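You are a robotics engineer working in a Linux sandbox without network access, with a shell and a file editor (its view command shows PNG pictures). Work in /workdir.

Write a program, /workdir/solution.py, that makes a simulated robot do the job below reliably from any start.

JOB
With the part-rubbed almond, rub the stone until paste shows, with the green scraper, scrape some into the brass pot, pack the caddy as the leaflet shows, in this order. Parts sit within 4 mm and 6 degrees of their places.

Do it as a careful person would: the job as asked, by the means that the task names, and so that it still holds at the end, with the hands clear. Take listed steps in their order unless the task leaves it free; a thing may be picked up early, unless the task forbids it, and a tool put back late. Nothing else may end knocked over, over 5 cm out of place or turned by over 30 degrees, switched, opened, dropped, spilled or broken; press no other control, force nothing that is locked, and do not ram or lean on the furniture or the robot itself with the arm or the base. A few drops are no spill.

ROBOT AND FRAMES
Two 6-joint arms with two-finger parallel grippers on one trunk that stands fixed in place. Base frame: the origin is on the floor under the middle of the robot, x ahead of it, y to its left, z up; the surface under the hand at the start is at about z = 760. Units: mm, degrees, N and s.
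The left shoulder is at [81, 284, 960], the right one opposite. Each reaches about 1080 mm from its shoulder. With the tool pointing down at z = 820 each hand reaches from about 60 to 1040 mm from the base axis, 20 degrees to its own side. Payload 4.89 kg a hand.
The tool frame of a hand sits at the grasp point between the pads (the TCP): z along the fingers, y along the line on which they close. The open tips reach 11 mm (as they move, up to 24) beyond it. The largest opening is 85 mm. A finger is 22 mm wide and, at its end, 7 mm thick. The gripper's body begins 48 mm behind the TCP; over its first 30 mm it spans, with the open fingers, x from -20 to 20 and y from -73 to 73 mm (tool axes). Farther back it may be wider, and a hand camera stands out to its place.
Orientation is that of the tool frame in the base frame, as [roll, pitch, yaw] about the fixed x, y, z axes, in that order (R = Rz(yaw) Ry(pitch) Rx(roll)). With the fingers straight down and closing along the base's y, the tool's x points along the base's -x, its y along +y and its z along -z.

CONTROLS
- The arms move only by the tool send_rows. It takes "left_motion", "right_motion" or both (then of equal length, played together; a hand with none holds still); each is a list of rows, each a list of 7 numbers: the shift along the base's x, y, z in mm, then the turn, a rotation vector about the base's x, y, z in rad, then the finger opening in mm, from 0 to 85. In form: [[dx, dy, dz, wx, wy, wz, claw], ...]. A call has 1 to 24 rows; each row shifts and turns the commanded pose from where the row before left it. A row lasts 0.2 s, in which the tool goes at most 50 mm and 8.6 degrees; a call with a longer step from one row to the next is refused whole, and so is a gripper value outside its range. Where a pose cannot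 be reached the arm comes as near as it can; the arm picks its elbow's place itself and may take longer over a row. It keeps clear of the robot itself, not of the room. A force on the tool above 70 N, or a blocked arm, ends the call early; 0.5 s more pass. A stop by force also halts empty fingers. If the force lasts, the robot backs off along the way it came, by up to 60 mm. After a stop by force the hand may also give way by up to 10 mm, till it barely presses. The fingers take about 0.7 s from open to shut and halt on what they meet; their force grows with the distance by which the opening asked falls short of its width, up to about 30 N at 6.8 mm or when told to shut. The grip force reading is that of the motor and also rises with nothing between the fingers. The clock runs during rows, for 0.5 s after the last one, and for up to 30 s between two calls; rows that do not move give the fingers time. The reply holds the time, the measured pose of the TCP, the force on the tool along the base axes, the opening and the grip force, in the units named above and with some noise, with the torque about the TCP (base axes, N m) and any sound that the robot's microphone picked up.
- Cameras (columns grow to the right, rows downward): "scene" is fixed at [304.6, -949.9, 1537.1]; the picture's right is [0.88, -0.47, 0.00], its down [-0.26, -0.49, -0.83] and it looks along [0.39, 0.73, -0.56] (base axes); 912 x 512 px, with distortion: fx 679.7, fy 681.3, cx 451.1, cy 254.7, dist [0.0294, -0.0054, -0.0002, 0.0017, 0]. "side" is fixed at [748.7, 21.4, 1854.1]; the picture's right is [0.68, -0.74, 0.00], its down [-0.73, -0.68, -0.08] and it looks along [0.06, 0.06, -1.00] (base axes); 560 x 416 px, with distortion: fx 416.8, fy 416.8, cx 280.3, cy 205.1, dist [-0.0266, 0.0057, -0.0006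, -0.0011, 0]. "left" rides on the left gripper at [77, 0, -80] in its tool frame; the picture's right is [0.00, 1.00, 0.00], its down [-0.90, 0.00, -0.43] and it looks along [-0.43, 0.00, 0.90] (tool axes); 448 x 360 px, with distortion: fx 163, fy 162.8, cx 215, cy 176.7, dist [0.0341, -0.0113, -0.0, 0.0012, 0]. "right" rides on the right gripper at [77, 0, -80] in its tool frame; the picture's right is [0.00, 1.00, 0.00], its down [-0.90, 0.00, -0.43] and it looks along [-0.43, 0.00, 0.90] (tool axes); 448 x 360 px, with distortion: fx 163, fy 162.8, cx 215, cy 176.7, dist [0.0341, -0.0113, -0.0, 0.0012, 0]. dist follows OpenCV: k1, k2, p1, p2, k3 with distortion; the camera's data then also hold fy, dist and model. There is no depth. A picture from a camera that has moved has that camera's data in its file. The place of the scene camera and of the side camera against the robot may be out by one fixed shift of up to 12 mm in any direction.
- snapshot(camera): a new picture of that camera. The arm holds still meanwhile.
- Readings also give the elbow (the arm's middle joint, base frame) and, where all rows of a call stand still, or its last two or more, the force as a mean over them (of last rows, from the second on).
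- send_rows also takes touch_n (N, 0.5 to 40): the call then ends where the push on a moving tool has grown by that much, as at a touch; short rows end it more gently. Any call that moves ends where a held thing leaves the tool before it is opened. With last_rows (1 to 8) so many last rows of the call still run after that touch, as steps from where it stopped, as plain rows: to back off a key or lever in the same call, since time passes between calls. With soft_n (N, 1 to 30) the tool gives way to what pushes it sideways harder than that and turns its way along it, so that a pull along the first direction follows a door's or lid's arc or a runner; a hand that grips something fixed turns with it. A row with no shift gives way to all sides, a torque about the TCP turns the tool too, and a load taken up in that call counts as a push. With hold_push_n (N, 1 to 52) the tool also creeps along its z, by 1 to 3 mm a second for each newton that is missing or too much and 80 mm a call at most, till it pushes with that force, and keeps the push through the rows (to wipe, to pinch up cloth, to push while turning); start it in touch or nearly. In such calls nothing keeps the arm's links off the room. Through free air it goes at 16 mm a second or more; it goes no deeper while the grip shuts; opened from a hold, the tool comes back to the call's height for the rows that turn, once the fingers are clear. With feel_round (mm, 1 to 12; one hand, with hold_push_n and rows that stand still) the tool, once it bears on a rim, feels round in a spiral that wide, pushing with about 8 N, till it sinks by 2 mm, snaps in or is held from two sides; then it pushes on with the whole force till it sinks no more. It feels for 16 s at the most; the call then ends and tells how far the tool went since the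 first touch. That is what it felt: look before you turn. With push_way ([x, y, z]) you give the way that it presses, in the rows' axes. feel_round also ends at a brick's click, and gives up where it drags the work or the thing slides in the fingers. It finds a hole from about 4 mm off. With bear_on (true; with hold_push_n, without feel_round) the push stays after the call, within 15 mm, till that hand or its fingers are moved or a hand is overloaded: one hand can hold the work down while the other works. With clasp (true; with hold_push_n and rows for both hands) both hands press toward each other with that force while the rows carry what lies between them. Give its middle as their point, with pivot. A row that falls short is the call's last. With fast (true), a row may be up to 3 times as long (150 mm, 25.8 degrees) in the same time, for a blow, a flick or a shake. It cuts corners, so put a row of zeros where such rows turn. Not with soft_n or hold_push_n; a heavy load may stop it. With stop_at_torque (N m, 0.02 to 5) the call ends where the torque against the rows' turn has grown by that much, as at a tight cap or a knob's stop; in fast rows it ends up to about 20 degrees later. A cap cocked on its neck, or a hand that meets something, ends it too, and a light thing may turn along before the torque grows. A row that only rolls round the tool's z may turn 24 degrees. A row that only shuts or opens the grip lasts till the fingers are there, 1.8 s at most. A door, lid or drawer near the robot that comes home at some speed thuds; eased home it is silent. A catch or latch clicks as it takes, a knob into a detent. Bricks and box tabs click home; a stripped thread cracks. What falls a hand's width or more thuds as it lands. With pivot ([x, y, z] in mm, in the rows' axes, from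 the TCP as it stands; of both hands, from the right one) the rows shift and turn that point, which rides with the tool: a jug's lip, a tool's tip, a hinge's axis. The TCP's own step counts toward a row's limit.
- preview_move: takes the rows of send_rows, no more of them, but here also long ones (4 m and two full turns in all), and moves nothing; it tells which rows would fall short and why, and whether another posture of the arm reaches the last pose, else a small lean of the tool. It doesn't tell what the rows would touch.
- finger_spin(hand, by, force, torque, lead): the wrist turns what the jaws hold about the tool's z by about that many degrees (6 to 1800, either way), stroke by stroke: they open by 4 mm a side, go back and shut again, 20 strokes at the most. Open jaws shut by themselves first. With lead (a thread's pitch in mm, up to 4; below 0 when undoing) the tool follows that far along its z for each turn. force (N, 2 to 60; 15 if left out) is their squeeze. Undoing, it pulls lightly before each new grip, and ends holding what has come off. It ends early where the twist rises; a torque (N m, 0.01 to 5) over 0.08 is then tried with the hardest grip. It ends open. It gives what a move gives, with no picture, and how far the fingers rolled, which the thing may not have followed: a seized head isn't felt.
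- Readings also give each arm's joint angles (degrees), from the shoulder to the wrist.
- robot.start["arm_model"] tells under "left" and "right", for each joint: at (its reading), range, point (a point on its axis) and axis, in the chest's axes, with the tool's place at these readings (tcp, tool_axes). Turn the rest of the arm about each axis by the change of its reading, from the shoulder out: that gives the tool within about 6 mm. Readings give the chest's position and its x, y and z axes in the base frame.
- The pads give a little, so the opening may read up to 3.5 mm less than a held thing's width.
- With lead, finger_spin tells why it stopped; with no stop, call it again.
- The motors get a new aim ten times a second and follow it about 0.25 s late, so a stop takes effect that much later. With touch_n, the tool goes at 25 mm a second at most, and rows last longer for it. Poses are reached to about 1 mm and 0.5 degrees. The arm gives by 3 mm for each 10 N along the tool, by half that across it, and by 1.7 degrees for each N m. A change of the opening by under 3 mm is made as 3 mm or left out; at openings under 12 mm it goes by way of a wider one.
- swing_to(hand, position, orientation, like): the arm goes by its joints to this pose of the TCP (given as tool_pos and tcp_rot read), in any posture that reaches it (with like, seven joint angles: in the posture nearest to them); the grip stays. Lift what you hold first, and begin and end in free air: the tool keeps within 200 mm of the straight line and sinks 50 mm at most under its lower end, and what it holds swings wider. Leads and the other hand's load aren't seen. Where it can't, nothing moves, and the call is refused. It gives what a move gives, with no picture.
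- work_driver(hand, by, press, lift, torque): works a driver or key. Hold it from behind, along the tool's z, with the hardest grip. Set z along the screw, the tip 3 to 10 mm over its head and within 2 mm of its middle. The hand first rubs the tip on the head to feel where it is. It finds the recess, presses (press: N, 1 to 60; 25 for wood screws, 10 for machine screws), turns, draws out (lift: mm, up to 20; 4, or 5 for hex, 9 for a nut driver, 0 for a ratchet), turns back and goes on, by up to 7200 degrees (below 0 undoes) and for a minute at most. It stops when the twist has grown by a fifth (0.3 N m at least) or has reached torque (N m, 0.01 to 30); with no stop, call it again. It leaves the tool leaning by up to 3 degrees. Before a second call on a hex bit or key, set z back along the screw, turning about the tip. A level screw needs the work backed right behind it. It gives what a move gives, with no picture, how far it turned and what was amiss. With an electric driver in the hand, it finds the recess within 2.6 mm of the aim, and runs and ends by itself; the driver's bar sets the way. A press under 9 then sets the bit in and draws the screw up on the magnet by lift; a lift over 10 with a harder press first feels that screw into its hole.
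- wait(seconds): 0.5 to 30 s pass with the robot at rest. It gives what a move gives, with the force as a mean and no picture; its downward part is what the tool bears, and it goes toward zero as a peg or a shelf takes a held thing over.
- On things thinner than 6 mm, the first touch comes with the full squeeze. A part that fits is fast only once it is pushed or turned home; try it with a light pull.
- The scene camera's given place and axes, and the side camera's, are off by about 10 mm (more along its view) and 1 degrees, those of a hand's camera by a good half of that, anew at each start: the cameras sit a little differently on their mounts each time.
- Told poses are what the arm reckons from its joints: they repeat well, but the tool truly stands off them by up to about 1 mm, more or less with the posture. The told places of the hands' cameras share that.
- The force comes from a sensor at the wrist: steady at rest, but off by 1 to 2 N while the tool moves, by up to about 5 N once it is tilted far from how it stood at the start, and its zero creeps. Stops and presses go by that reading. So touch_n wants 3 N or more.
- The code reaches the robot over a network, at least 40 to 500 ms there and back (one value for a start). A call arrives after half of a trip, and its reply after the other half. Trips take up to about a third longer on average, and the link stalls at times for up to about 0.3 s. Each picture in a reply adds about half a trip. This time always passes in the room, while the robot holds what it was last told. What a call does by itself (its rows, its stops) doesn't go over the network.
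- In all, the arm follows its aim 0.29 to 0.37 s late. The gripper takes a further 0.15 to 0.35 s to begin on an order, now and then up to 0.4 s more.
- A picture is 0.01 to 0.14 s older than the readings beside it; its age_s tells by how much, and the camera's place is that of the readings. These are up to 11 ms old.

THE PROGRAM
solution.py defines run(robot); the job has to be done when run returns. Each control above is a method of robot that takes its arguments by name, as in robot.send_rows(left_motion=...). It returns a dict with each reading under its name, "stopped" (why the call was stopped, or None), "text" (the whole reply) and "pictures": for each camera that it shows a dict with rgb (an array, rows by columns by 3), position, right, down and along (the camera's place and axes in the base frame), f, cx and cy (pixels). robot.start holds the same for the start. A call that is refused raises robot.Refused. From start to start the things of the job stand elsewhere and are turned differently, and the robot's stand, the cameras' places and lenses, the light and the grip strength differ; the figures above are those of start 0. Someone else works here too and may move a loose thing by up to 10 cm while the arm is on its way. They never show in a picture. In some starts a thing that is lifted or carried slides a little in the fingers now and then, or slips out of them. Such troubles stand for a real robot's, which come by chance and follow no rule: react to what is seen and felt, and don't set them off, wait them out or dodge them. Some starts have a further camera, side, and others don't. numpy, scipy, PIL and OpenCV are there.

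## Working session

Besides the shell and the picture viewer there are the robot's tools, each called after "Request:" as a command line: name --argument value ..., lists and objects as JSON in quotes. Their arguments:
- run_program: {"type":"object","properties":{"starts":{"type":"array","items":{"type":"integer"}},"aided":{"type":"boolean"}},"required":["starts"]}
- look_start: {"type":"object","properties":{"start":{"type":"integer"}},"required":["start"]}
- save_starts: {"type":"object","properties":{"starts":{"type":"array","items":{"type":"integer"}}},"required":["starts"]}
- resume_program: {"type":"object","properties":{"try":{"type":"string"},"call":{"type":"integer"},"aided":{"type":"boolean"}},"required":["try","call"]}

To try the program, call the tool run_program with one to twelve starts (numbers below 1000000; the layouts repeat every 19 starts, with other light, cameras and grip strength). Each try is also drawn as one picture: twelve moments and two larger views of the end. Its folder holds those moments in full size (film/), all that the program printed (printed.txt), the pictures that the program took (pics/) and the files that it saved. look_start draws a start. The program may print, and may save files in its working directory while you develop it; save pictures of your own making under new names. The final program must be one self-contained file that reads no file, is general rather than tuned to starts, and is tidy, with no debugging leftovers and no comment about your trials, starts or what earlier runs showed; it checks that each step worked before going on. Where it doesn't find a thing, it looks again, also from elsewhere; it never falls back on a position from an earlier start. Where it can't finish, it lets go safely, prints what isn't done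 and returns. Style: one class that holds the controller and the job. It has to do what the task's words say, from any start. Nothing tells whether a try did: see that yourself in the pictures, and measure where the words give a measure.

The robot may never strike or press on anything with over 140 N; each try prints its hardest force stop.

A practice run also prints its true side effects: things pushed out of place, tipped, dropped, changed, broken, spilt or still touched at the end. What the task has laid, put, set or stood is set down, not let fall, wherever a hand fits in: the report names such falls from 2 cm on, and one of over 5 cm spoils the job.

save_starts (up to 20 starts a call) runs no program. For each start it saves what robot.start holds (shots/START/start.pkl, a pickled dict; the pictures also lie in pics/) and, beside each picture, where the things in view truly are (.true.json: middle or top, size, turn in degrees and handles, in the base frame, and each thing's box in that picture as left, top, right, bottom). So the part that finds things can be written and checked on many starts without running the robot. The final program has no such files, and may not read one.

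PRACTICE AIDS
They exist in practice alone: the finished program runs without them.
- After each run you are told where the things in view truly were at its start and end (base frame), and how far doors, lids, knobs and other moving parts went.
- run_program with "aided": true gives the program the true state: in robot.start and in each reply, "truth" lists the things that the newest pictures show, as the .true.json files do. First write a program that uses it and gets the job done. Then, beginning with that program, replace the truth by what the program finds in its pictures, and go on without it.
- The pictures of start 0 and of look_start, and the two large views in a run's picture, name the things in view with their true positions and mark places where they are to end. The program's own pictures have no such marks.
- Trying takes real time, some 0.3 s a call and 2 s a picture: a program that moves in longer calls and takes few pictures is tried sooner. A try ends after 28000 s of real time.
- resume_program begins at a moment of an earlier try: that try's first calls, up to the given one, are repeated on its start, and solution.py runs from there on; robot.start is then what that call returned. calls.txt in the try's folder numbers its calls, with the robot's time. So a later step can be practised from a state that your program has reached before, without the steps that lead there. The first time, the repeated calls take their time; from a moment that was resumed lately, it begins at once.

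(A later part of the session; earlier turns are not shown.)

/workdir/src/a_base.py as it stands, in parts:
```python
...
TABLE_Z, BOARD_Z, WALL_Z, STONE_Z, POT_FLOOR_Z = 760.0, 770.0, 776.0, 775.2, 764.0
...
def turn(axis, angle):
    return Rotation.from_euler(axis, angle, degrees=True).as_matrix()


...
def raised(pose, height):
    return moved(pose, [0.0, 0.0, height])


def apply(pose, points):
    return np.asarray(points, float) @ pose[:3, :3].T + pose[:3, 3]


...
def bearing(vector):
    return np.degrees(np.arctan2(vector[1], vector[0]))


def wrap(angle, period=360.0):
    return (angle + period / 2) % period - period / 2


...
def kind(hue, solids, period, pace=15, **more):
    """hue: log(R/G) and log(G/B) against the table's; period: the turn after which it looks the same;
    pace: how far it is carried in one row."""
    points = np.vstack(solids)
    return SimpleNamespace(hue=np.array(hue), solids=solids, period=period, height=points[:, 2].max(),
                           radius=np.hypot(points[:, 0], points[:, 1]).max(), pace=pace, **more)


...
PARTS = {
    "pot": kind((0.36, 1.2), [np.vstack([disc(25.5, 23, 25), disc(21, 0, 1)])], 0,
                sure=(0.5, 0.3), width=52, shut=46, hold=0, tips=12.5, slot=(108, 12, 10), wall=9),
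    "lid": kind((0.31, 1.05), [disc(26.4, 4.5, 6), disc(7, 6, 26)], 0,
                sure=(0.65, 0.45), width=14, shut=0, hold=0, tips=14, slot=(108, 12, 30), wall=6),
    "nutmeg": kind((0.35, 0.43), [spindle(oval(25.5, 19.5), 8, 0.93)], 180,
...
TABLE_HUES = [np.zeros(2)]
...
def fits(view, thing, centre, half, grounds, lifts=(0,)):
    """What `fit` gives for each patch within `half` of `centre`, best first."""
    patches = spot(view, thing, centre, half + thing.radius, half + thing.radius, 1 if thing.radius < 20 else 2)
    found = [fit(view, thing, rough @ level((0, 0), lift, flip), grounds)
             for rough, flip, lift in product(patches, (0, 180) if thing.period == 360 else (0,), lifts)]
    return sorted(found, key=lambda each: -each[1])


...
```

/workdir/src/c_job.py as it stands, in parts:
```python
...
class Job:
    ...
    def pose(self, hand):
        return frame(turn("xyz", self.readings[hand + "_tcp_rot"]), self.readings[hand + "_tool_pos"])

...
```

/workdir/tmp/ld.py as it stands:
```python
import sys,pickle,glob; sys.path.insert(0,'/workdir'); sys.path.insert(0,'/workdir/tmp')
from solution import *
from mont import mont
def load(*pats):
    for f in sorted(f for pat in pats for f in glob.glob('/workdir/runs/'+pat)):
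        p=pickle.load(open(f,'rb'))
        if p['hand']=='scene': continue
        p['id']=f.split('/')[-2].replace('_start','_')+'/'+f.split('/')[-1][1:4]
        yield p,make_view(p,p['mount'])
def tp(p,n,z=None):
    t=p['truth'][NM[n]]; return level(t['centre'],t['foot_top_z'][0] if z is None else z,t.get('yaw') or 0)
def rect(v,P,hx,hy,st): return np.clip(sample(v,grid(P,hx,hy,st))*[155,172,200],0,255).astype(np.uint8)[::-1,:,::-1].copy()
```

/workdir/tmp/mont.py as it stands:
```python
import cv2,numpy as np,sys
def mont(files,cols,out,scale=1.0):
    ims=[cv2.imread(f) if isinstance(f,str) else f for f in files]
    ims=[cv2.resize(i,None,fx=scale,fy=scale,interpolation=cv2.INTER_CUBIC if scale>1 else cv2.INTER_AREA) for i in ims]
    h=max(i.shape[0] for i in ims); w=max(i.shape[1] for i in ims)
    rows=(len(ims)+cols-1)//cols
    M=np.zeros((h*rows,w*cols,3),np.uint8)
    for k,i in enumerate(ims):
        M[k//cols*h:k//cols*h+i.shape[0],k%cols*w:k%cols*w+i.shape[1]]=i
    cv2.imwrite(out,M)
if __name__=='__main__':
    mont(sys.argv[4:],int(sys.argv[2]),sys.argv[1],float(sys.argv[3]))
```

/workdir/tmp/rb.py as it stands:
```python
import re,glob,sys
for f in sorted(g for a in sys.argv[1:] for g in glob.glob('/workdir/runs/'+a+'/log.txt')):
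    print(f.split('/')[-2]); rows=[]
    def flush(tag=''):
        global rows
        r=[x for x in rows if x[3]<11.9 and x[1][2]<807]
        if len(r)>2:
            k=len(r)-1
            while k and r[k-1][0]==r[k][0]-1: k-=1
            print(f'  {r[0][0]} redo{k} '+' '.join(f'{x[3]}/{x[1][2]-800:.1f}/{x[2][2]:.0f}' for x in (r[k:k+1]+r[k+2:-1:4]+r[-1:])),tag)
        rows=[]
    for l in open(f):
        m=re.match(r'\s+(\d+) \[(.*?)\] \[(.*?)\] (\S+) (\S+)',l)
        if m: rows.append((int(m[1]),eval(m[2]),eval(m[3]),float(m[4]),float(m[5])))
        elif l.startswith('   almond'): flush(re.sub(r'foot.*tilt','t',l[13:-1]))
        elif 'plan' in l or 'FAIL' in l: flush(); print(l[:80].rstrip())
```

Request:
run_program --starts '[102,111,112,113,114,115,116,117,118,128]' --aided true

```text
start 102: the program ran to its end; ended at 1168 s after 541 calls; force stops 0; side effects: none; picture: runs/055_start102/film.png
truly, at the start (base frame, mm): part-rubbed almond middle [909.0, -246.0, 779.0], turned 129.0 degrees; rubbing stone middle [916.0, -234.0, 769.0], turned -109.0 degrees; green scraper middle [667.0, 4.0, 767.0], turned -3.0 degrees; brass pot middle [844.0, -373.0, 773.0], turned -104.0 degrees; teak caddy middle [655.0, -200.0, 769.0], turned -127.0 degrees; face-pack spatula middle [645.0, -519.0, 764.0], turned -169.0 degrees; sandalwood stick middle [694.0, 57.0, 768.0], turned 150.0 degrees; turmeric root middle [708.0, 131.0, 767.0], turned 19.0 degrees; nutmeg middle [736.0, 189.0, 769.0], turned -18.0 degrees; pot lid middle [703.0, -422.0, 773.0], turned -95.0 degrees; almond middle [854.0, 142.0, 764.0], turned 24.0 degrees; almond middle [833.0, -4.0, 764.0], turned -56.0 degrees; almond middle [875.0, 57.0, 768.0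], turned 99.0 degrees; wide steel bowl middle [890.0, 52.0, 776.0], turned -96.0 degrees; almond middle [894.0, 67.0, 768.0], turned 74.0 degrees; almond middle [888.0, 38.0, 768.0], turned -76.0 degrees
truly, at the end (base frame, mm): part-rubbed almond middle [889.0, -224.0, 779.0], turned 157.0 degrees; rubbing stone middle [933.0, -235.0, 769.0], turned -113.0 degrees; green scraper middle [703.0, -138.0, 777.0], turned -126.0 degrees; brass pot middle [601.0, -294.0, 783.0], turned -104.0 degrees; teak caddy middle [655.0, -200.0, 769.0], turned -127.0 degrees; face-pack spatula middle [733.0, -166.0, 774.0], turned -126.0 degrees; sandalwood stick middle [682.0, -102.0, 778.0], turned 53.0 degrees; turmeric root middle [623.0, -181.0, 777.0], turned -126.0 degrees; nutmeg middle [653.0, -250.0, 779.0], turned -127.0 degrees; pot lid middle [602.0, -294.0, 803.0], turned -96.0 degrees; right table drawer middle [658.0, -516.0, 645.0], slid to 0.0 (shut 0.0, open 300.0); small steel bowl middle [831.0, -475.0, 775.0], turned -96.0 degrees; teaspoon middle [827.0, -606.0, 767.0], turned -10.0 degrees
truly, parts that move: right table drawer slides from 0 (shut) to 300 (open) mm: 0 at the start, 0 to 0 on the way, 0 at the end; left table drawer slides from 0 (shut) to 300 (open) mm: 0 at the start, 0 to 0 on the way, 0 at the end
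Trying to rub the stone: the almond does not lie as it was left
Trying to rub the stone: the stone's face is not where it should be
Trying to rub the stone: the stone's face is not where it should be
Trying to rub the stone: the stone's face is not where it should be
Trying to rub the stone: the stone's face is not where it should be
Trying to rub the stone: the stone's face is not where it should be
Trying to rub the stone: the stone's face is not where it should be
Trying to put the stone back: the stone does not go along with the fingertips
Done.

start 111: the program ran to its end; ended at 936 s after 374 calls; force stops 0; side effects: none; picture: runs/055_start111/film.png
truly, at the start (base frame, mm): part-rubbed almond middle [932.0, -37.0, 779.0], turned 136.0 degrees; rubbing stone middle [937.0, -23.0, 769.0], turned -102.0 degrees; green scraper middle [684.0, 168.0, 767.0], turned 6.0 degrees; brass pot middle [832.0, -174.0, 773.0], turned -98.0 degrees; teak caddy middle [709.0, -25.0, 769.0], turned -87.0 degrees; face-pack spatula middle [728.0, -348.0, 764.0], turned 178.0 degrees; sandalwood stick middle [717.0, 234.0, 768.0], turned 22.0 degrees; turmeric root middle [744.0, 306.0, 767.0], turned 9.0 degrees; nutmeg middle [682.0, 335.0, 769.0], turned 18.0 degrees; pot lid middle [733.0, -227.0, 773.0], turned -93.0 degrees; small steel bowl middle [870.0, -285.0, 775.0], turned -90.0 degrees; right table drawer middle [703.0, -346.0, 645.0], slid to 0.0 (shut 0.0, open 300.0); teaspoon middle [881.0, -415.0, 767.0], turned -4.0 degrees; lid middle [926.0, -500.0, 800.0], turned -90.0 degrees; fluted steel plate middle [939.0, -17.0, 771.0], turned -102.0 degrees
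truly, at the end (base frame, mm): part-rubbed almond middle [920.0, -55.0, 779.0], turned 139.0 degrees; rubbing stone middle [937.0, -23.0, 769.0], turned -103.0 degrees; green scraper middle [706.0, 54.0, 777.0], turned -87.0 degrees; brass pot middle [727.0, -133.0, 783.0], turned -98.0 degrees; teak caddy middle [709.0, -25.0, 769.0], turned -87.0 degrees; face-pack spatula middle [746.0, 51.0, 774.0], turned -87.0 degrees; sandalwood stick middle [667.0, 69.0, 778.0], turned -87.0 degrees; turmeric root middle [672.0, -31.0, 777.0], turned -86.0 degrees; nutmeg middle [738.0, -64.0, 779.0], turned -91.0 degrees; pot lid middle [727.0, -133.0, 803.0], turned -92.0 degrees
truly, parts that move: right table drawer slides from 0 (shut) to 300 (open) mm: 0 at the start, 0 to 0 on the way, 0 at the end
Trying to pack the scraper: the scraper slipped out of the fingers
Done.

start 112: the program ran to its end; ended at 757 s after 335 calls; force stops 0; side effects: none; picture: runs/055_start112/film.png
truly, at the start (base frame, mm): part-rubbed almond middle [789.0, -202.0, 779.0], turned 149.0 degrees; rubbing stone middle [791.0, -188.0, 769.0], turned -89.0 degrees; green scraper middle [529.0, -42.0, 767.0], turned 14.0 degrees; brass pot middle [690.0, -403.0, 773.0], turned -92.0 degrees; teak caddy middle [582.0, -246.0, 769.0], turned -97.0 degrees; face-pack spatula middle [504.0, -569.0, 764.0], turned -110.0 degrees; sandalwood stick middle [592.0, 52.0, 768.0], turned 8.0 degrees; turmeric root middle [601.0, 101.0, 767.0], turned -5.0 degrees; nutmeg middle [579.0, 169.0, 769.0], turned -4.0 degrees; pot lid middle [584.0, -474.0, 773.0], turned -89.0 degrees; almond middle [699.0, -26.0, 764.0], turned -54.0 degrees; almond middle [737.0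, 36.0, 768.0], turned 101.0 degrees; almond middle [713.0, 121.0, 764.0], turned 26.0 degrees; wide steel bowl middle [753.0, 32.0, 776.0], turned -94.0 degrees; almond middle [752.0, 18.0, 768.0], turned -74.0 degrees; almond middle [757.0, 47.0, 768.0], turned 76.0 degrees
truly, at the end (base frame, mm): part-rubbed almond middle [780.0, -222.0, 779.0], turned 153.0 degrees; rubbing stone middle [792.0, -188.0, 769.0], turned -88.0 degrees; green scraper middle [594.0, -166.0, 777.0], turned -97.0 degrees; brass pot middle [580.0, -354.0, 783.0], turned -92.0 degrees; teak caddy middle [582.0, -246.0, 769.0], turned -97.0 degrees; face-pack spatula middle [633.0, -177.0, 774.0], turned -97.0 degrees; sandalwood stick middle [558.0, -145.0, 778.0], turned -97.0 degrees; turmeric root middle [545.0, -244.0, 777.0], turned -97.0 degrees; nutmeg middle [604.0, -289.0, 779.0], turned -98.0 degrees; pot lid middle [580.0, -354.0, 803.0], turned -89.0 degrees; small steel bowl middle [720.0, -497.0, 775.0], turned -94.0 degrees; teaspoon middle [722.0, -628.0, 767.0], turned -8.0 degrees; right table drawer middle [548.0, -547.0, 645.0], slid to 0.0 (shut 0.0, open 300.0); lid middle [761.0, -715.0, 800.0], turned -94.0 degrees; little glass jar middle [761.0, -715.0, 781.0], turned -94.0 degrees; sponge middle [711.0, -872.0, 776.0]
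truly, parts that move: right table drawer slides from 0 (shut) to 300 (open) mm: 0 at the start, 0 to 0 on the way, 0 at the end; left table drawer slides from 0 (shut) to 300 (open) mm: 0 at the start, 0 to 0 on the way, 0 at the end
Done.

start 113: the program ran to its end; ended at 794 s after 351 calls; force stops 0; side effects: none; picture: runs/055_start113/film.png
truly, at the start (base frame, mm): part-rubbed almond middle [904.0, -157.0, 779.0], turned 144.0 degrees; rubbing stone middle [908.0, -142.0, 769.0], turned -94.0 degrees; green scraper middle [713.0, 49.0, 767.0], turned 1.0 degrees; brass pot middle [876.0, -283.0, 773.0], turned -103.0 degrees; teak caddy middle [720.0, -130.0, 769.0], turned -87.0 degrees; face-pack spatula middle [720.0, -485.0, 764.0], turned -96.0 degrees; sandalwood stick middle [734.0, 108.0, 768.0], turned 149.0 degrees; turmeric root middle [728.0, 168.0, 767.0], turned -7.0 degrees; nutmeg middle [735.0, 241.0, 769.0], turned -13.0 degrees; pot lid middle [724.0, -365.0, 773.0], turned -100.0 degrees; almond middle [826.0, 212.0, 764.0], turned 31.0 degrees; almond middle [857.0, 130.0, 768.0], turned 106.0 degrees; wide steel bowl middle [872.0, 127.0, 776.0], turned -89.0 degrees; almond middle [875.0, 143.0, 768.0], turned 81.0 degrees; almond middle [823.0, 65.0, 764.0], turned -49.0 degrees; almond middle [873.0, 113.0, 768.0], turned -69.0 degrees
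truly, at the end (base frame, mm): part-rubbed almond middle [894.0, -176.0, 779.0], turned 146.0 degrees; rubbing stone middle [909.0, -143.0, 769.0], turned -94.0 degrees; green scraper middle [719.0, -51.0, 777.0], turned -87.0 degrees; brass pot middle [738.0, -237.0, 783.0], turned -102.0 degrees; teak caddy middle [720.0, -130.0, 769.0], turned -87.0 degrees; face-pack spatula middle [758.0, -53.0, 774.0], turned -87.0 degrees; sandalwood stick middle [679.0, -36.0, 778.0], turned 92.0 degrees; turmeric root middle [684.0, -136.0, 777.0], turned -88.0 degrees; nutmeg middle [750.0, -169.0, 779.0], turned -87.0 degrees; pot lid middle [738.0, -237.0, 803.0], turned -100.0 degrees; right table drawer middle [714.0, -466.0, 645.0], slid to 0.0 (shut 0.0, open 300.0)
truly, parts that move: right table drawer slides from 0 (shut) to 300 (open) mm: 0 at the start, 0 to 0 on the way, 0 at the end
Done.

start 114: the program ran to its end; ended at 739 s after 269 calls; force stops 0; side effects: none; picture: runs/055_start114/film.png
truly, at the start (base frame, mm): part-rubbed almond middle [961.0, 70.0, 779.0], turned 171.0 degrees; rubbing stone middle [958.0, 85.0, 769.0], turned -67.0 degrees; green scraper middle [708.0, 241.0, 767.0], turned 0.0 degrees; brass pot middle [893.0, -111.0, 773.0], turned -72.0 degrees; teak caddy middle [707.0, 11.0, 769.0], turned -106.0 degrees; face-pack spatula middle [694.0, -299.0, 764.0], turned 83.0 degrees; sandalwood stick middle [670.0, 304.0, 768.0], turned 15.0 degrees; turmeric root middle [709.0, 369.0, 767.0], turned 26.0 degrees; nutmeg middle [697.0, 415.0, 769.0], turned -7.0 degrees; pot lid middle [798.0, -243.0, 773.0], turned -61.0 degrees; almond middle [832.0, 394.0, 764.0], turned 33.0 degrees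; almond middle [833.0, 247.0, 764.0], turned -47.0 degrees; almond middle [865.0, 313.0, 768.0], turned 108.0 degrees; wide steel bowl middle [881.0, 310.0, 776.0], turned -87.0 degrees; almond middle [883.0, 326.0, 768.0], turned 83.0 degrees; almond middle [882.0, 296.0, 768.0], turned -67.0 degrees
truly, at the end (base frame, mm): part-rubbed almond middle [916.0, 159.0, 779.0], turned 173.0 degrees; rubbing stone middle [904.0, 130.0, 769.0], turned -67.0 degrees; green scraper middle [919.0, -173.0, 769.0], turned 148.0 degrees; brass pot middle [892.0, -112.0, 773.0], turned -72.0 degrees; teak caddy middle [707.0, 11.0, 769.0], turned -106.0 degrees; face-pack spatula middle [694.0, -299.0, 764.0], turned 83.0 degrees; sandalwood stick middle [670.0, 304.0, 768.0], turned 15.0 degrees; turmeric root middle [709.0, 369.0, 767.0], turned 26.0 degrees; nutmeg middle [697.0, 415.0, 769.0], turned -7.0 degrees; pot lid middle [798.0, -243.0, 773.0], turned -61.0 degrees
Trying to scrape paste into the pot: the scraper slipped out of the fingers
Trying to scrape paste into the pot: the fingers cannot get at the scraper
Trying to scrape paste into the pot: the fingers cannot get at the scraper
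Trying to scrape paste into the pot: the fingers cannot get at the scraper
Trying to scrape paste into the pot: the fingers cannot get at the scraper
Trying to scrape paste into the pot: the fingers cannot get at the scraper
Trying to scrape paste into the pot: the fingers cannot get at the scraper
Trying to scrape paste into the pot: the fingers cannot get at the scraper
Trying to scrape paste into the pot: the fingers cannot get at the scraper
Trying to scrape paste into the pot: the fingers cannot get at the scraper
Not done: scrape paste into the pot, put the stone back, pack the pot, pack the lid, pack the nutmeg, pack the turmeric, pack the sandalwood, pack the scraper, pack the spatula

start 115: the program ran to its end; ended at 916 s after 419 calls; force stops 0; side effects: none; picture: runs/055_start115/film.png
truly, at the start (base frame, mm): part-rubbed almond middle [973.0, 1.0, 779.0], turned 157.0 degrees; rubbing stone middle [974.0, 16.0, 769.0], turned -81.0 degrees; green scraper middle [736.0, 148.0, 767.0], turned -174.0 degrees; brass pot middle [899.0, -197.0, 773.0], turned -91.0 degrees; teak caddy middle [758.0, -52.0, 769.0], turned -90.0 degrees; face-pack spatula middle [769.0, -372.0, 764.0], turned 163.0 degrees; sandalwood stick middle [716.0, 233.0, 768.0], turned -10.0 degrees; turmeric root middle [742.0, 297.0, 767.0], turned 19.0 degrees; nutmeg middle [722.0, 349.0, 769.0], turned 7.0 degrees; pot lid middle [848.0, -283.0, 773.0], turned -81.0 degrees; right table drawer middle [810.0, -354.0, 645.0], slid to 0.0 (shut 0.0, open 300.0); small steel bowl middle [970.0, -275.0, 775.0], turned -84.0 degrees
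truly, at the end (base frame, mm): part-rubbed almond middle [979.0, 41.0, 779.0], turned 158.0 degrees; rubbing stone middle [972.0, 17.0, 769.0], turned -90.0 degrees; green scraper middle [739.0, 26.0, 777.0], turned -99.0 degrees; brass pot middle [719.0, -160.0, 783.0], turned -91.0 degrees; teak caddy middle [724.0, -51.0, 769.0], turned -99.0 degrees; face-pack spatula middle [777.0, 14.0, 774.0], turned -99.0 degrees; sandalwood stick middle [705.0, 50.0, 778.0], turned -100.0 degrees; turmeric root middle [688.0, -48.0, 777.0], turned -99.0 degrees; nutmeg middle [746.0, -95.0, 779.0], turned -99.0 degrees; pot lid middle [719.0, -159.0, 803.0], turned -81.0 degrees
truly, parts that move: right table drawer slides from 0 (shut) to 300 (open) mm: 0 at the start, 0 to 0 on the way, 0 at the end; left table drawer slides from 0 (shut) to 300 (open) mm: 0 at the start, 0 to 0 on the way, 0 at the end
Done.

start 116: the program ran to its end; ended at 793 s after 352 calls; force stops 0; side effects: none; picture: runs/055_start116/film.png
truly, at the start (base frame, mm): part-rubbed almond middle [874.0, -19.0, 779.0], turned -175.0 degrees; rubbing stone middle [868.0, -6.0, 769.0], turned -53.0 degrees; green scraper middle [632.0, 135.0, 767.0], turned -14.0 degrees; brass pot middle [783.0, -191.0, 773.0], turned -80.0 degrees; teak caddy middle [608.0, -102.0, 769.0], turned 71.0 degrees; face-pack spatula middle [721.0, -397.0, 764.0], turned -4.0 degrees; sandalwood stick middle [646.0, 201.0, 768.0], turned 11.0 degrees; turmeric root middle [590.0, 239.0, 767.0], turned 23.0 degrees; nutmeg middle [620.0, 295.0, 769.0], turned -27.0 degrees; pot lid middle [687.0, -313.0, 773.0], turned -86.0 degrees; small steel bowl middle [849.0, -316.0, 775.0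], turned -83.0 degrees; almond middle [732.0, 291.0, 764.0], turned 37.0 degrees; almond middle [744.0, 143.0, 764.0], turned -43.0 degrees; almond middle [771.0, 212.0, 768.0], turned 112.0 degrees; wide steel bowl middle [787.0, 210.0, 776.0], turned -83.0 degrees; almond middle [788.0, 226.0, 768.0], turned 87.0 degrees
truly, at the end (base frame, mm): part-rubbed almond middle [876.0, -39.0, 779.0], turned -171.0 degrees; rubbing stone middle [866.0, -6.0, 769.0], turned -53.0 degrees; green scraper middle [580.0, -174.0, 777.0], turned 71.0 degrees; brass pot middle [631.0, 4.0, 783.0], turned -79.0 degrees; teak caddy middle [608.0, -102.0, 769.0], turned 71.0 degrees; face-pack spatula middle [546.0, -158.0, 774.0], turned 72.0 degrees; sandalwood stick middle [612.0, -204.0, 778.0], turned 71.0 degrees; turmeric root middle [643.0, -108.0, 777.0], turned 71.0 degrees; nutmeg middle [593.0, -56.0, 779.0], turned 71.0 degrees; pot lid middle [631.0, 5.0, 803.0], turned -86.0 degrees; hand mirror middle [744.0, 532.0, 766.0], turned -75.0 degrees
Done.

start 117: the program ran to its end; ended at 1090 s after 549 calls; force stops 0; side effects: none; picture: runs/055_start117/film.png
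truly, at the start (base frame, mm): part-rubbed almond middle [887.0, -77.0, 779.0], turned 121.0 degrees; rubbing stone middle [896.0, -65.0, 769.0], turned -117.0 degrees; green scraper middle [672.0, 77.0, 767.0], turned 172.0 degrees; brass pot middle [805.0, -251.0, 773.0], turned -83.0 degrees; teak caddy middle [659.0, -120.0, 769.0], turned -106.0 degrees; face-pack spatula middle [574.0, -424.0, 764.0], turned -93.0 degrees; sandalwood stick middle [688.0, 165.0, 768.0], turned 15.0 degrees; turmeric root middle [704.0, 234.0, 767.0], turned -3.0 degrees; nutmeg middle [685.0, 288.0, 769.0], turned 12.0 degrees; pot lid middle [695.0, -333.0, 773.0], turned -84.0 degrees; almond middle [798.0, 101.0, 764.0], turned -55.0 degrees; almond middle [838.0, 163.0, 768.0], turned 100.0 degrees; almond middle [816.0, 247.0, 764.0], turned 25.0 degrees; wide steel bowl middle [853.0, 158.0, 776.0], turned -95.0 degrees; almond middle [852.0, 144.0, 768.0], turned -75.0 degrees; almond middle [857.0, 173.0, 768.0], turned 75.0 degrees
truly, at the end (base frame, mm): part-rubbed almond middle [911.0, -101.0, 779.0], turned -165.0 degrees; rubbing stone middle [896.0, -74.0, 769.0], turned -128.0 degrees; green scraper middle [684.0, -45.0, 777.0], turned -107.0 degrees; brass pot middle [640.0, -228.0, 783.0], turned -85.0 degrees; teak caddy middle [659.0, -120.0, 769.0], turned -106.0 degrees; face-pack spatula middle [719.0, -60.0, 774.0], turned -106.0 degrees; sandalwood stick middle [652.0, -18.0, 778.0], turned -107.0 degrees; turmeric root middle [624.0, -114.0, 777.0], turned -106.0 degrees; nutmeg middle [676.0, -166.0, 779.0], turned -107.0 degrees; pot lid middle [641.0, -228.0, 803.0], turned -83.0 degrees; sponge middle [792.0, -745.0, 776.0]; lid middle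 [845.0, -589.0, 800.0], turned -95.0 degrees; right table drawer middle [636.0, -416.0, 645.0], slid to 0.0 (shut 0.0, open 300.0); little glass jar middle [845.0, -589.0, 781.0], turned -95.0 degrees; teaspoon middle [807.0, -501.0, 767.0], turned -9.0 degrees
truly, parts that move: right table drawer slides from 0 (shut) to 300 (open) mm: 0 at the start, 0 to 0 on the way, 0 at the end
Trying to rub the stone: the almond does not lie as it was left
Trying to pack the lid: the lid slipped out of the fingers
Done.

start 118: the program ran to its end; ended at 862 s after 374 calls; force stops 0; side effects: none; picture: runs/055_start118/film.png
truly, at the start (base frame, mm): part-rubbed almond middle [884.0, -7.0, 779.0], turned 166.0 degrees; rubbing stone middle [882.0, 8.0, 769.0], turned -72.0 degrees; green scraper middle [600.0, 193.0, 767.0], turned -10.0 degrees; brass pot middle [818.0, -152.0, 773.0], turned -70.0 degrees; teak caddy middle [613.0, -37.0, 769.0], turned -70.0 degrees; face-pack spatula middle [710.0, -356.0, 764.0], turned 107.0 degrees; sandalwood stick middle [592.0, 259.0, 768.0], turned 7.0 degrees; turmeric root middle [630.0, 319.0, 767.0], turned 33.0 degrees; nutmeg middle [639.0, 373.0, 769.0], turned 23.0 degrees; pot lid middle [661.0, -251.0, 773.0], turned -91.0 degrees; almond middle [745.0, 349.0, 764.0], turned 34.0 degrees; almond middle [780.0, 269.0, 768.0], turned 109.0 degrees; almond middle [797.0, 282.0, 768.0], turned 84.0 degrees; small steel bowl middle [832.0, -262.0, 775.0], turned -86.0 degrees; wide steel bowl middle [795.0, 266.0, 776.0], turned -86.0 degrees; hand mirror middle [768.0, 590.0, 766.0], turned -78.0 degrees
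truly, at the end (base frame, mm): part-rubbed almond middle [879.0, -28.0, 779.0], turned 170.0 degrees; rubbing stone middle [880.0, 6.0, 769.0], turned -72.0 degrees; green scraper middle [588.0, 38.0, 777.0], turned -70.0 degrees; brass pot middle [660.0, -135.0, 783.0], turned -70.0 degrees; teak caddy middle [613.0, -37.0, 769.0], turned -70.0 degrees; face-pack spatula middle [626.0, 47.0, 774.0], turned -70.0 degrees; sandalwood stick middle [546.0, 40.0, 778.0], turned -70.0 degrees; turmeric root middle [579.0, -53.0, 777.0], turned -70.0 degrees; nutmeg middle [652.0, -66.0, 779.0], turned -71.0 degrees; pot lid middle [661.0, -135.0, 803.0], turned -92.0 degrees; hand mirror middle [768.0, 590.0, 766.0], turned -78.0 degrees; almond middle [745.0, 349.0, 764.0], turned 34.0 degrees
truly, parts that move: right table drawer slides from 0 (shut) to 300 (open) mm: 0 at the start, 0 to 0 on the way, 0 at the end; left table drawer slides from 0 (shut) to 300 (open) mm: 0 at the start, 0 to 0 on the way, 0 at the end
Done.

start 128: the program ran to its end; ended at 1137 s after 518 calls; force stops 0; side effects: none; picture: runs/055_start128/film.png
truly, at the start (base frame, mm): part-rubbed almond middle [924.0, -33.0, 779.0], turned 116.0 degrees; rubbing stone middle [934.0, -22.0, 769.0], turned -122.0 degrees; green scraper middle [645.0, 119.0, 767.0], turned 168.0 degrees; brass pot middle [808.0, -229.0, 773.0], turned -96.0 degrees; teak caddy middle [675.0, -73.0, 769.0], turned -89.0 degrees; face-pack spatula middle [703.0, -404.0, 764.0], turned 4.0 degrees; sandalwood stick middle [652.0, 184.0, 768.0], turned 178.0 degrees; turmeric root middle [688.0, 270.0, 767.0], turned 11.0 degrees; nutmeg middle [720.0, 310.0, 769.0], turned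 12.0 degrees; pot lid middle [703.0, -315.0, 773.0], turned -95.0 degrees; almond middle [811.0, 292.0, 764.0], turned 32.0 degrees; small steel bowl middle [872.0, -322.0, 775.0], turned -88.0 degrees; almond middle [843.0, 210.0, 768.0], turned 107.0 degrees; almond middle [861.0, 223.0, 768.0], turned 82.0 degrees; wide steel bowl middle [858.0, 207.0, 776.0], turned -88.0 degrees; hand mirror middle [845.0, 532.0, 766.0], turned -80.0 degrees
truly, at the end (base frame, mm): part-rubbed almond middle [911.0, -53.0, 779.0], turned 124.0 degrees; rubbing stone middle [934.0, -27.0, 769.0], turned -131.0 degrees; green scraper middle [676.0, 6.0, 777.0], turned -89.0 degrees; brass pot middle [688.0, -180.0, 783.0], turned -98.0 degrees; teak caddy middle [675.0, -73.0, 769.0], turned -89.0 degrees; face-pack spatula middle [715.0, 2.0, 774.0], turned -89.0 degrees; sandalwood stick middle [637.0, 22.0, 778.0], turned 91.0 degrees; turmeric root middle [638.0, -77.0, 777.0], turned -89.0 degrees; nutmeg middle [704.0, -113.0, 779.0], turned -104.0 degrees; pot lid middle [689.0, -181.0, 803.0], turned -95.0 degrees
truly, parts that move: right table drawer slides from 0 (shut) to 300 (open) mm: 0 at the start, 0 to 0 on the way, 0 at the end; left table drawer slides from 0 (shut) to 300 (open) mm: 0 at the start, 0 to 0 on the way, 0 at the end
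Trying to rub the stone: the fingertips stand on top of the almond
Done.
```

```bash
cd /workdir/runs; python3 ../tmp/rb.py 055_start102 055_start117 055_start128 | cut -c1-150; grep -B4 -m2 "face is not" 055_start102/log.txt | cut -c1-110; echo; grep -A22 -m1 -B6 "FAIL.*scraper slipped" 055_start114/log.txt | cut -c1-140
```

```text
055_start102
  plan right 0 131 14 [ 913.5 -232.5]
  39 redo0 7.9/4.3/-0 8.8/2.7/3 10.0/1.6/3 10.3/1.4/5  [ 0.9 -0.1] yaw 0.8 t 0 [ 913.5 -245.7] left 40
  54 redo0 7.6/4.1/0 8.8/2.8/5 10.0/1.8/4 10.3/1.5/4 10.3/1.2/5  [0.7 0.2] yaw -2.9 t 0 [ 914.6 -245.4] left 36
  73 redo1 8.8/4.1/0 9.6/2.2/3 10.8/1.0/3 10.0/-0.3/0 10.0/0.8/0  [0.9 0.8] yaw -0.3 t 0 [ 916.2 -243. ] left 28
  95 redo0 7.6/4.1/1 8.4/3.1/3 9.6/2.0/5 10.3/1.6/4 10.3/1.6/5  [0.8 0.1] yaw -3.9 t 0 [ 915.7 -246.5] left 23
  113 redo1 8.4/4.3/0 9.2/2.5/2 10.8/1.0/3 10.8/0.9/5  [0.8 0.5] yaw -5.1 t 0 [ 914.9 -245.1] left 16
  132 redo3 8.4/4.2/1 9.2/2.6/3 10.0/1.8/3 9.2/2.8/4 9.2/2.7/3  [0.2 0.4] yaw -4.3 t 0 [ 909.4 -240.9] left 12
  158 redo0 7.6/4.1/1 8.8/3.1/3 7.6/0.9/0 7.6/0.6/0 
  FAIL 170 the almond does not lie as it was left
  plan right 0 341 -8 [ 872.4 -203.9]
  plan right 0 341 -8 [ 872.4 -203.9]
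  plan right 0 341 -8 [ 872.4 -203.9]
  plan right 0 341 -8 [ 872.4 -203.9]
  plan right 0 341 -8 [ 872.4 -203.9]
  FAIL 217 the stone's face is not where it should be
  plan right 0 340 -11 [ 872.6 -202.8]
  FAIL 232 the stone's face is not where it should be
  plan right 0 340 -8 [ 872.9 -201.5]
  FAIL 247 the stone's face is not where it should be
  plan right 0 339 -8 [ 873.  -201.2]
  FAIL 262 the stone's face is not where it should be
  plan right 0 339 -10 [ 873.6 -200.1]
  FAIL 277 the stone's face is not where it should be
  plan right 0 340 -10 [ 874.3 -199.6]
  FAIL 292 the stone's face is not where it should be
  plan right 0 338 -10 [ 874.6 -198.9]
055_start117
  plan right 0 125 14 [865.1 -59.9]
  plan right 0 125 14 [865.1 -59.9]
  45 redo1 8.4/4.3/-0 9.7/2.6/4 10.1/2.2/5 10.1/2.3/4  [0.7 0.3] yaw 1.3 t 0 [864.6 -73.4] left 40
  63 redo0 8.0/4.8/0 8.4/3.7/2 9.7/2.5/5 9.7/2.3/6 9.7/2.3/5  [0.9 0.1] yaw -3.3 t 0 [867.6 -78.6] left 36
  83 redo1 8.7/4.3/0 9.7/2.9/2 10.4/1.7/5 10.4/1.8/3  [-0.2  0.4] yaw -4.4 t 0 [866.1 -73.6] left 36
  102 redo1 8.7/5.3/1 8.7/3.3/1 10.4/1.8/4 10.4/1.8/5  [1.  0.1] yaw -4.0 t 0 [864.7 -72.7] left 32
  118 redo3 8.4/4.7/0 8.7/3.5/3 10.1/2.3/4 10.1/2.3/5  [0.7 0.4] yaw -2.4 t 0 [865.8 -74.3] left 30
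  139 redo0 8.4/4.4/1 8.7/3.5/2 10.1/2.4/3  [1.5 0.7] yaw -4.0 t 0 [864.5 -71.7] left 26
  154 redo2 7.6/5.2/0 8.4/3.9/2 9.1/3.0/4 9.1/3.0/5  [1.  1.3] yaw -5.0 t 0 [865.6 -72.9] left 24
  172 redo1 8.7/5.2/0 9.1/3.4/1 9.7/2.8/2 10.1/2.4/3 9.1/3.1/4  [0.8 0.9] yaw -8.4 t 0 [866.2 -72.9] left 20
  193 redo0 8.4/4.9/0 8.7/3.7/2 9.7/2.7/5 8.4/1.3/0 
  FAIL 205 the almond does not lie as it was left
  plan right 0 16 15 [871.3 -82.5]
  226 redo8 8.4/5.0/-0 8.7/3.6/2 10.1/2.3/4 10.1/2.3/4  [ 0.3 -1.3] yaw 169.6 t 0 [881.2 -85.9] left 16
  259 redo0 8.4/4.5/-0 8.7/3.2/1 10.1/2.1/4 10.4/1.9/4 10.4/1.9/5  [ 0.6 -1.3] yaw 166.3 t 0 [880.9 -85.1] left 12
  277 redo5 8.4/4.3/0 9.1/3.0/3 10.1/2.3/3 10.1/2.5/3  [ 0.6 -1.8] yaw 163.5 t 0 [ 888.5 -110.9] left 4
  FAIL 410 the lid slipped out of the fingers
055_start128
  plan right 0 119 14 [868.3 -32.4]
  plan right 0 119 14 [868.3 -32.4]
  49 redo1 8.4/4.7/-0 9.2/3.2/2 10.0/2.4/6 10.0/2.5/6  [0.4 0. ] yaw -0.8 t 0 [866.3 -46.4] left 40
  68 redo0 8.4/5.2/0 8.8/3.6/1 10.0/2.5/4 10.0/2.3/5  [1.2 0.3] yaw -1.9 t 0 [866.9 -46.8] left 36
  84 redo0 7.9/4.8/0 8.4/3.8/3 9.2/3.3/4  [1.7 0.2] yaw -2.9 t 0 [868.  -46.3] left 34
  97 redo1 8.8/4.0/0 9.6/2.8/2 10.0/1.5/1  [0.9 0.6] yaw -2.6 t 0 [872.9 -53.5] left 33
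  114 redo1 8.4/5.1/-0 9.2/3.2/3 9.6/3.1/5  [-0.  -0.2] yaw -2.2 t 0 [871.8 -56.1] left 33
  127 redo0 7.9/4.5/0 8.8/3.7/2 8.8/3.7/4  [ 0.5 -0.1] yaw -4.6 t 0 [873.2 -55.5] left 32
  138 redo1 8.4/5.2/-1 8.8/3.7/1 9.2/2.0/2  [0.2 0.8] yaw -1.0 t 0 [876.8 -62.8] left 31
  152 redo0 7.9/5.0/0 8.4/4.1/2 8.8/3.7/2  [0.  0.9] yaw -3.8 t 0 [877.8 -63.6] left 31
  163 redo1 8.4/4.2/0 9.2/3.3/2 10.0/2.8/4  [0.5 0.2] yaw -4.6 t 0 [877.4 -65.3] left 30
  179 redo0 8.4/4.6/0 9.2/3.3/3 9.2/3.2/3  [0.7 0.7] yaw -3.9 t 0 [878.  -65.1] left 29
  FAIL 192 the fingertips stand on top of the almond
  plan right 0 128 12 [879.4 -50.5]
  212 redo0 7.9/5.8/0 8.4/5.1/3 9.2/3.2/4 9.2/3.2/4  [0.1 0.9] yaw -3.7 t 0 [881.8 -64.5] left 28
  226 redo0 7.6/5.3/1 7.6/4.9/3 9.2/2.8/4 9.6/2.8/4 9.6/2.9/5  [0.1 1.1] yaw -2.9 t 0 [881.9 -65.3] left 24
  245 redo0 7.6/5.6/-0 7.9/4.3/3 9.2/3.1/4 9.2/3.0/4 9.2/2.8/4 9.2/3.0/4  [-0.   1.3] yaw -3.9 t 0 [882.9 -65.1] left 16
  270 redo0 7.6/4.4/2 8.4/3.8/2 8.8/3.6/2  [-1.1  0.9] yaw -8.2 t 0 [858.8 -80.6] left 2
     213 [879.7, -150.2, 800.5] [-1.3, 2.6, 12.9] 12.8 0.2 
   almond off [-0.3  0. ] yaw -5.9 foot -0.2 tilt 0 [ 830.7 -193.9] left 7
     216 [838.2, -172.3, 808.8] [-0.5, -1.4, 2.2] 12.0 0.1 
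     217 [837.9, -172.5, 808.7] [0.2, -1.3, 0.6] 12.4 0.1 touch
  FAIL 217 the stone's face is not where it should be
--
     228 [873.3, -145.4, 800.5] [0.0, 2.3, 11.7] 13.2 0.1 
   almond off [0.1 0.7] yaw -4.8 foot -0.2 tilt 0 [ 831.4 -192.4] left 7
     231 [838.8, -171.1, 808.4] [-0.1, -0.1, 0.3] 12.4 0.1 
     232 [838.6, -170.9, 807.9] [0.0, -0.1, 0.7] 12.4 0.1 touch
  FAIL 232 the stone's face is not where it should be

     191 [894.4, -111.4, 839.3] [-2.0, 0.2, -0.9] 13.9 24.7 touch
     192 [894.1, -111.2, 838.9] [-2.1, -0.2, -1.0] 13.9 24.9 
     193 [894.5, -111.5, 838.6] [-1.8, 0.8, -1.4] 13.9 24.7 
     194 [894.6, -111.7, 843.5] [-1.7, 0.0, -2.5] 13.9 24.9 
     195 [894.7, -111.6, 881.7] [-1.8, -0.1, -1.9] 13.9 24.0 
  !! 196 [] stopped in row 11 (right hand): the held thing left the tool; the commanded pose is now the measured one
  FAIL 196 the scraper slipped out of the fingers
[197 t571] fill_pot []
  found 199 stone off [2.2 0.8] yaw -67.0 foot -12.2 tilt 0 almond off [ 0.6 -0.2] yaw 170.8 foot -0.2 tilt 0
  found 202 pot off [ 0.5 -0.1] yaw -72.0 foot 0.0 tilt 0 
[202 t584] pick ['scraper']
  found 204 scraper off [-6.6 -0.1] yaw 0.4 foot -13.0 tilt 90 
[204 t585] retrieve ['scraper']
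  FAIL 204 the fingers cannot get at the scraper
[205 t590] fill_pot []
  found 207 stone off [1.9 0.4] yaw -67.0 foot -12.2 tilt 0 almond off [0.5 0.1] yaw 171.8 foot -0.2 tilt 0
  found 210 pot off [0.2 0.1] yaw -72.0 foot 0.0 tilt 0 
[210 t602] pick ['scraper']
  found 212 scraper off [-6.4  0.1] yaw 0.2 foot -13.0 tilt 90 
[212 t603] retrieve ['scraper']
  FAIL 212 the fingers cannot get at the scraper
[213 t608] fill_pot []
  found 215 stone off [2.4 0.3] yaw -67.0 foot -12.2 tilt 0 almond off [ 0.1 -0.5] yaw 171.8 foot -0.2 tilt 0
  found 218 pot off [ 0.3 -0.1] yaw -72.0 foot 0.0 tilt 0 
[218 t620] pick ['scraper']
  found 220 scraper off [-6.6  0.2] yaw 0.1 foot -13.0 tilt 90 
[220 t622] retrieve ['scraper']
  FAIL 220 the fingers cannot get at the scraper
[221 t626] fill_pot []
```

```bash
cd /workdir/tmp && cat > t806.py <<'E'
from ld import *
S=PARTS['scraper']
def rolled(a): return kind(S.hue,[ (s-[0,0,6.85])@turn('x',a).T+[0,0,8.5 if abs(a)==90 else 6.85] for s in S.solids],360)
ims=[]
for p,v in load('055_start114/v204*','055_start111/v3[23]*_locate.pkl'):
    T=tp(p,'scraper',TABLE_Z); 
    if np.linalg.norm(v.pose[:2,3]-T[:2,3])>90: continue
    print(p['id'],apply(np.linalg.inv(T),v.pose[:3,3]),p['truth']['green scraper']['tilt'])
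    for a in (0,90,-90,180):
        f=fits(v,rolled(a),T,60,TABLE_HUES)[0]; print('  ',a,apply(np.linalg.inv(T),f[0][:3,3]),'%.0f %.2f %.1f'%(wrap(bearing(f[0][:,0])-bearing(T[:,0])),f[1],f[2]))
    ims.append(rect(v,raised(T,7),80,30,0.4))
mont(ims,3,'m.png')
E
python3 t806.py
```

```text
055_111/323 [-13.4   2.1 164. ] 0
   0 [0.7 0.2 0. ] -0 0.89 -0.2
   90 [-46.8   0.4   0. ] 180 0.55 -0.1
   -90 [-46.8   0.4   0. ] 180 0.55 -0.1
   180 [0.8 0.2 0. ] -0 0.76 -0.2
055_111/334 [-10.    0.9 164.1] 0
   0 [1.2 0.2 0. ] 0 0.89 -0.2
   90 [-46.1   0.2   0. ] 180 0.56 -0.1
   -90 [-46.2   0.2   0. ] 180 0.55 -0.1
   180 [1.4 0.2 0. ] -0 0.76 -0.2
055_114/204 [ 18.8  -1.8 168. ] 90
   0 [2.  0.2 0. ] -0 0.60 0.3
   90 [2.8 0.5 0. ] 0 0.75 0.5
   -90 [-46.2   0.2   0. ] -180 0.44 0.3
   180 [ 1.9 -0.1  0. ] -1 0.58 0.2
```

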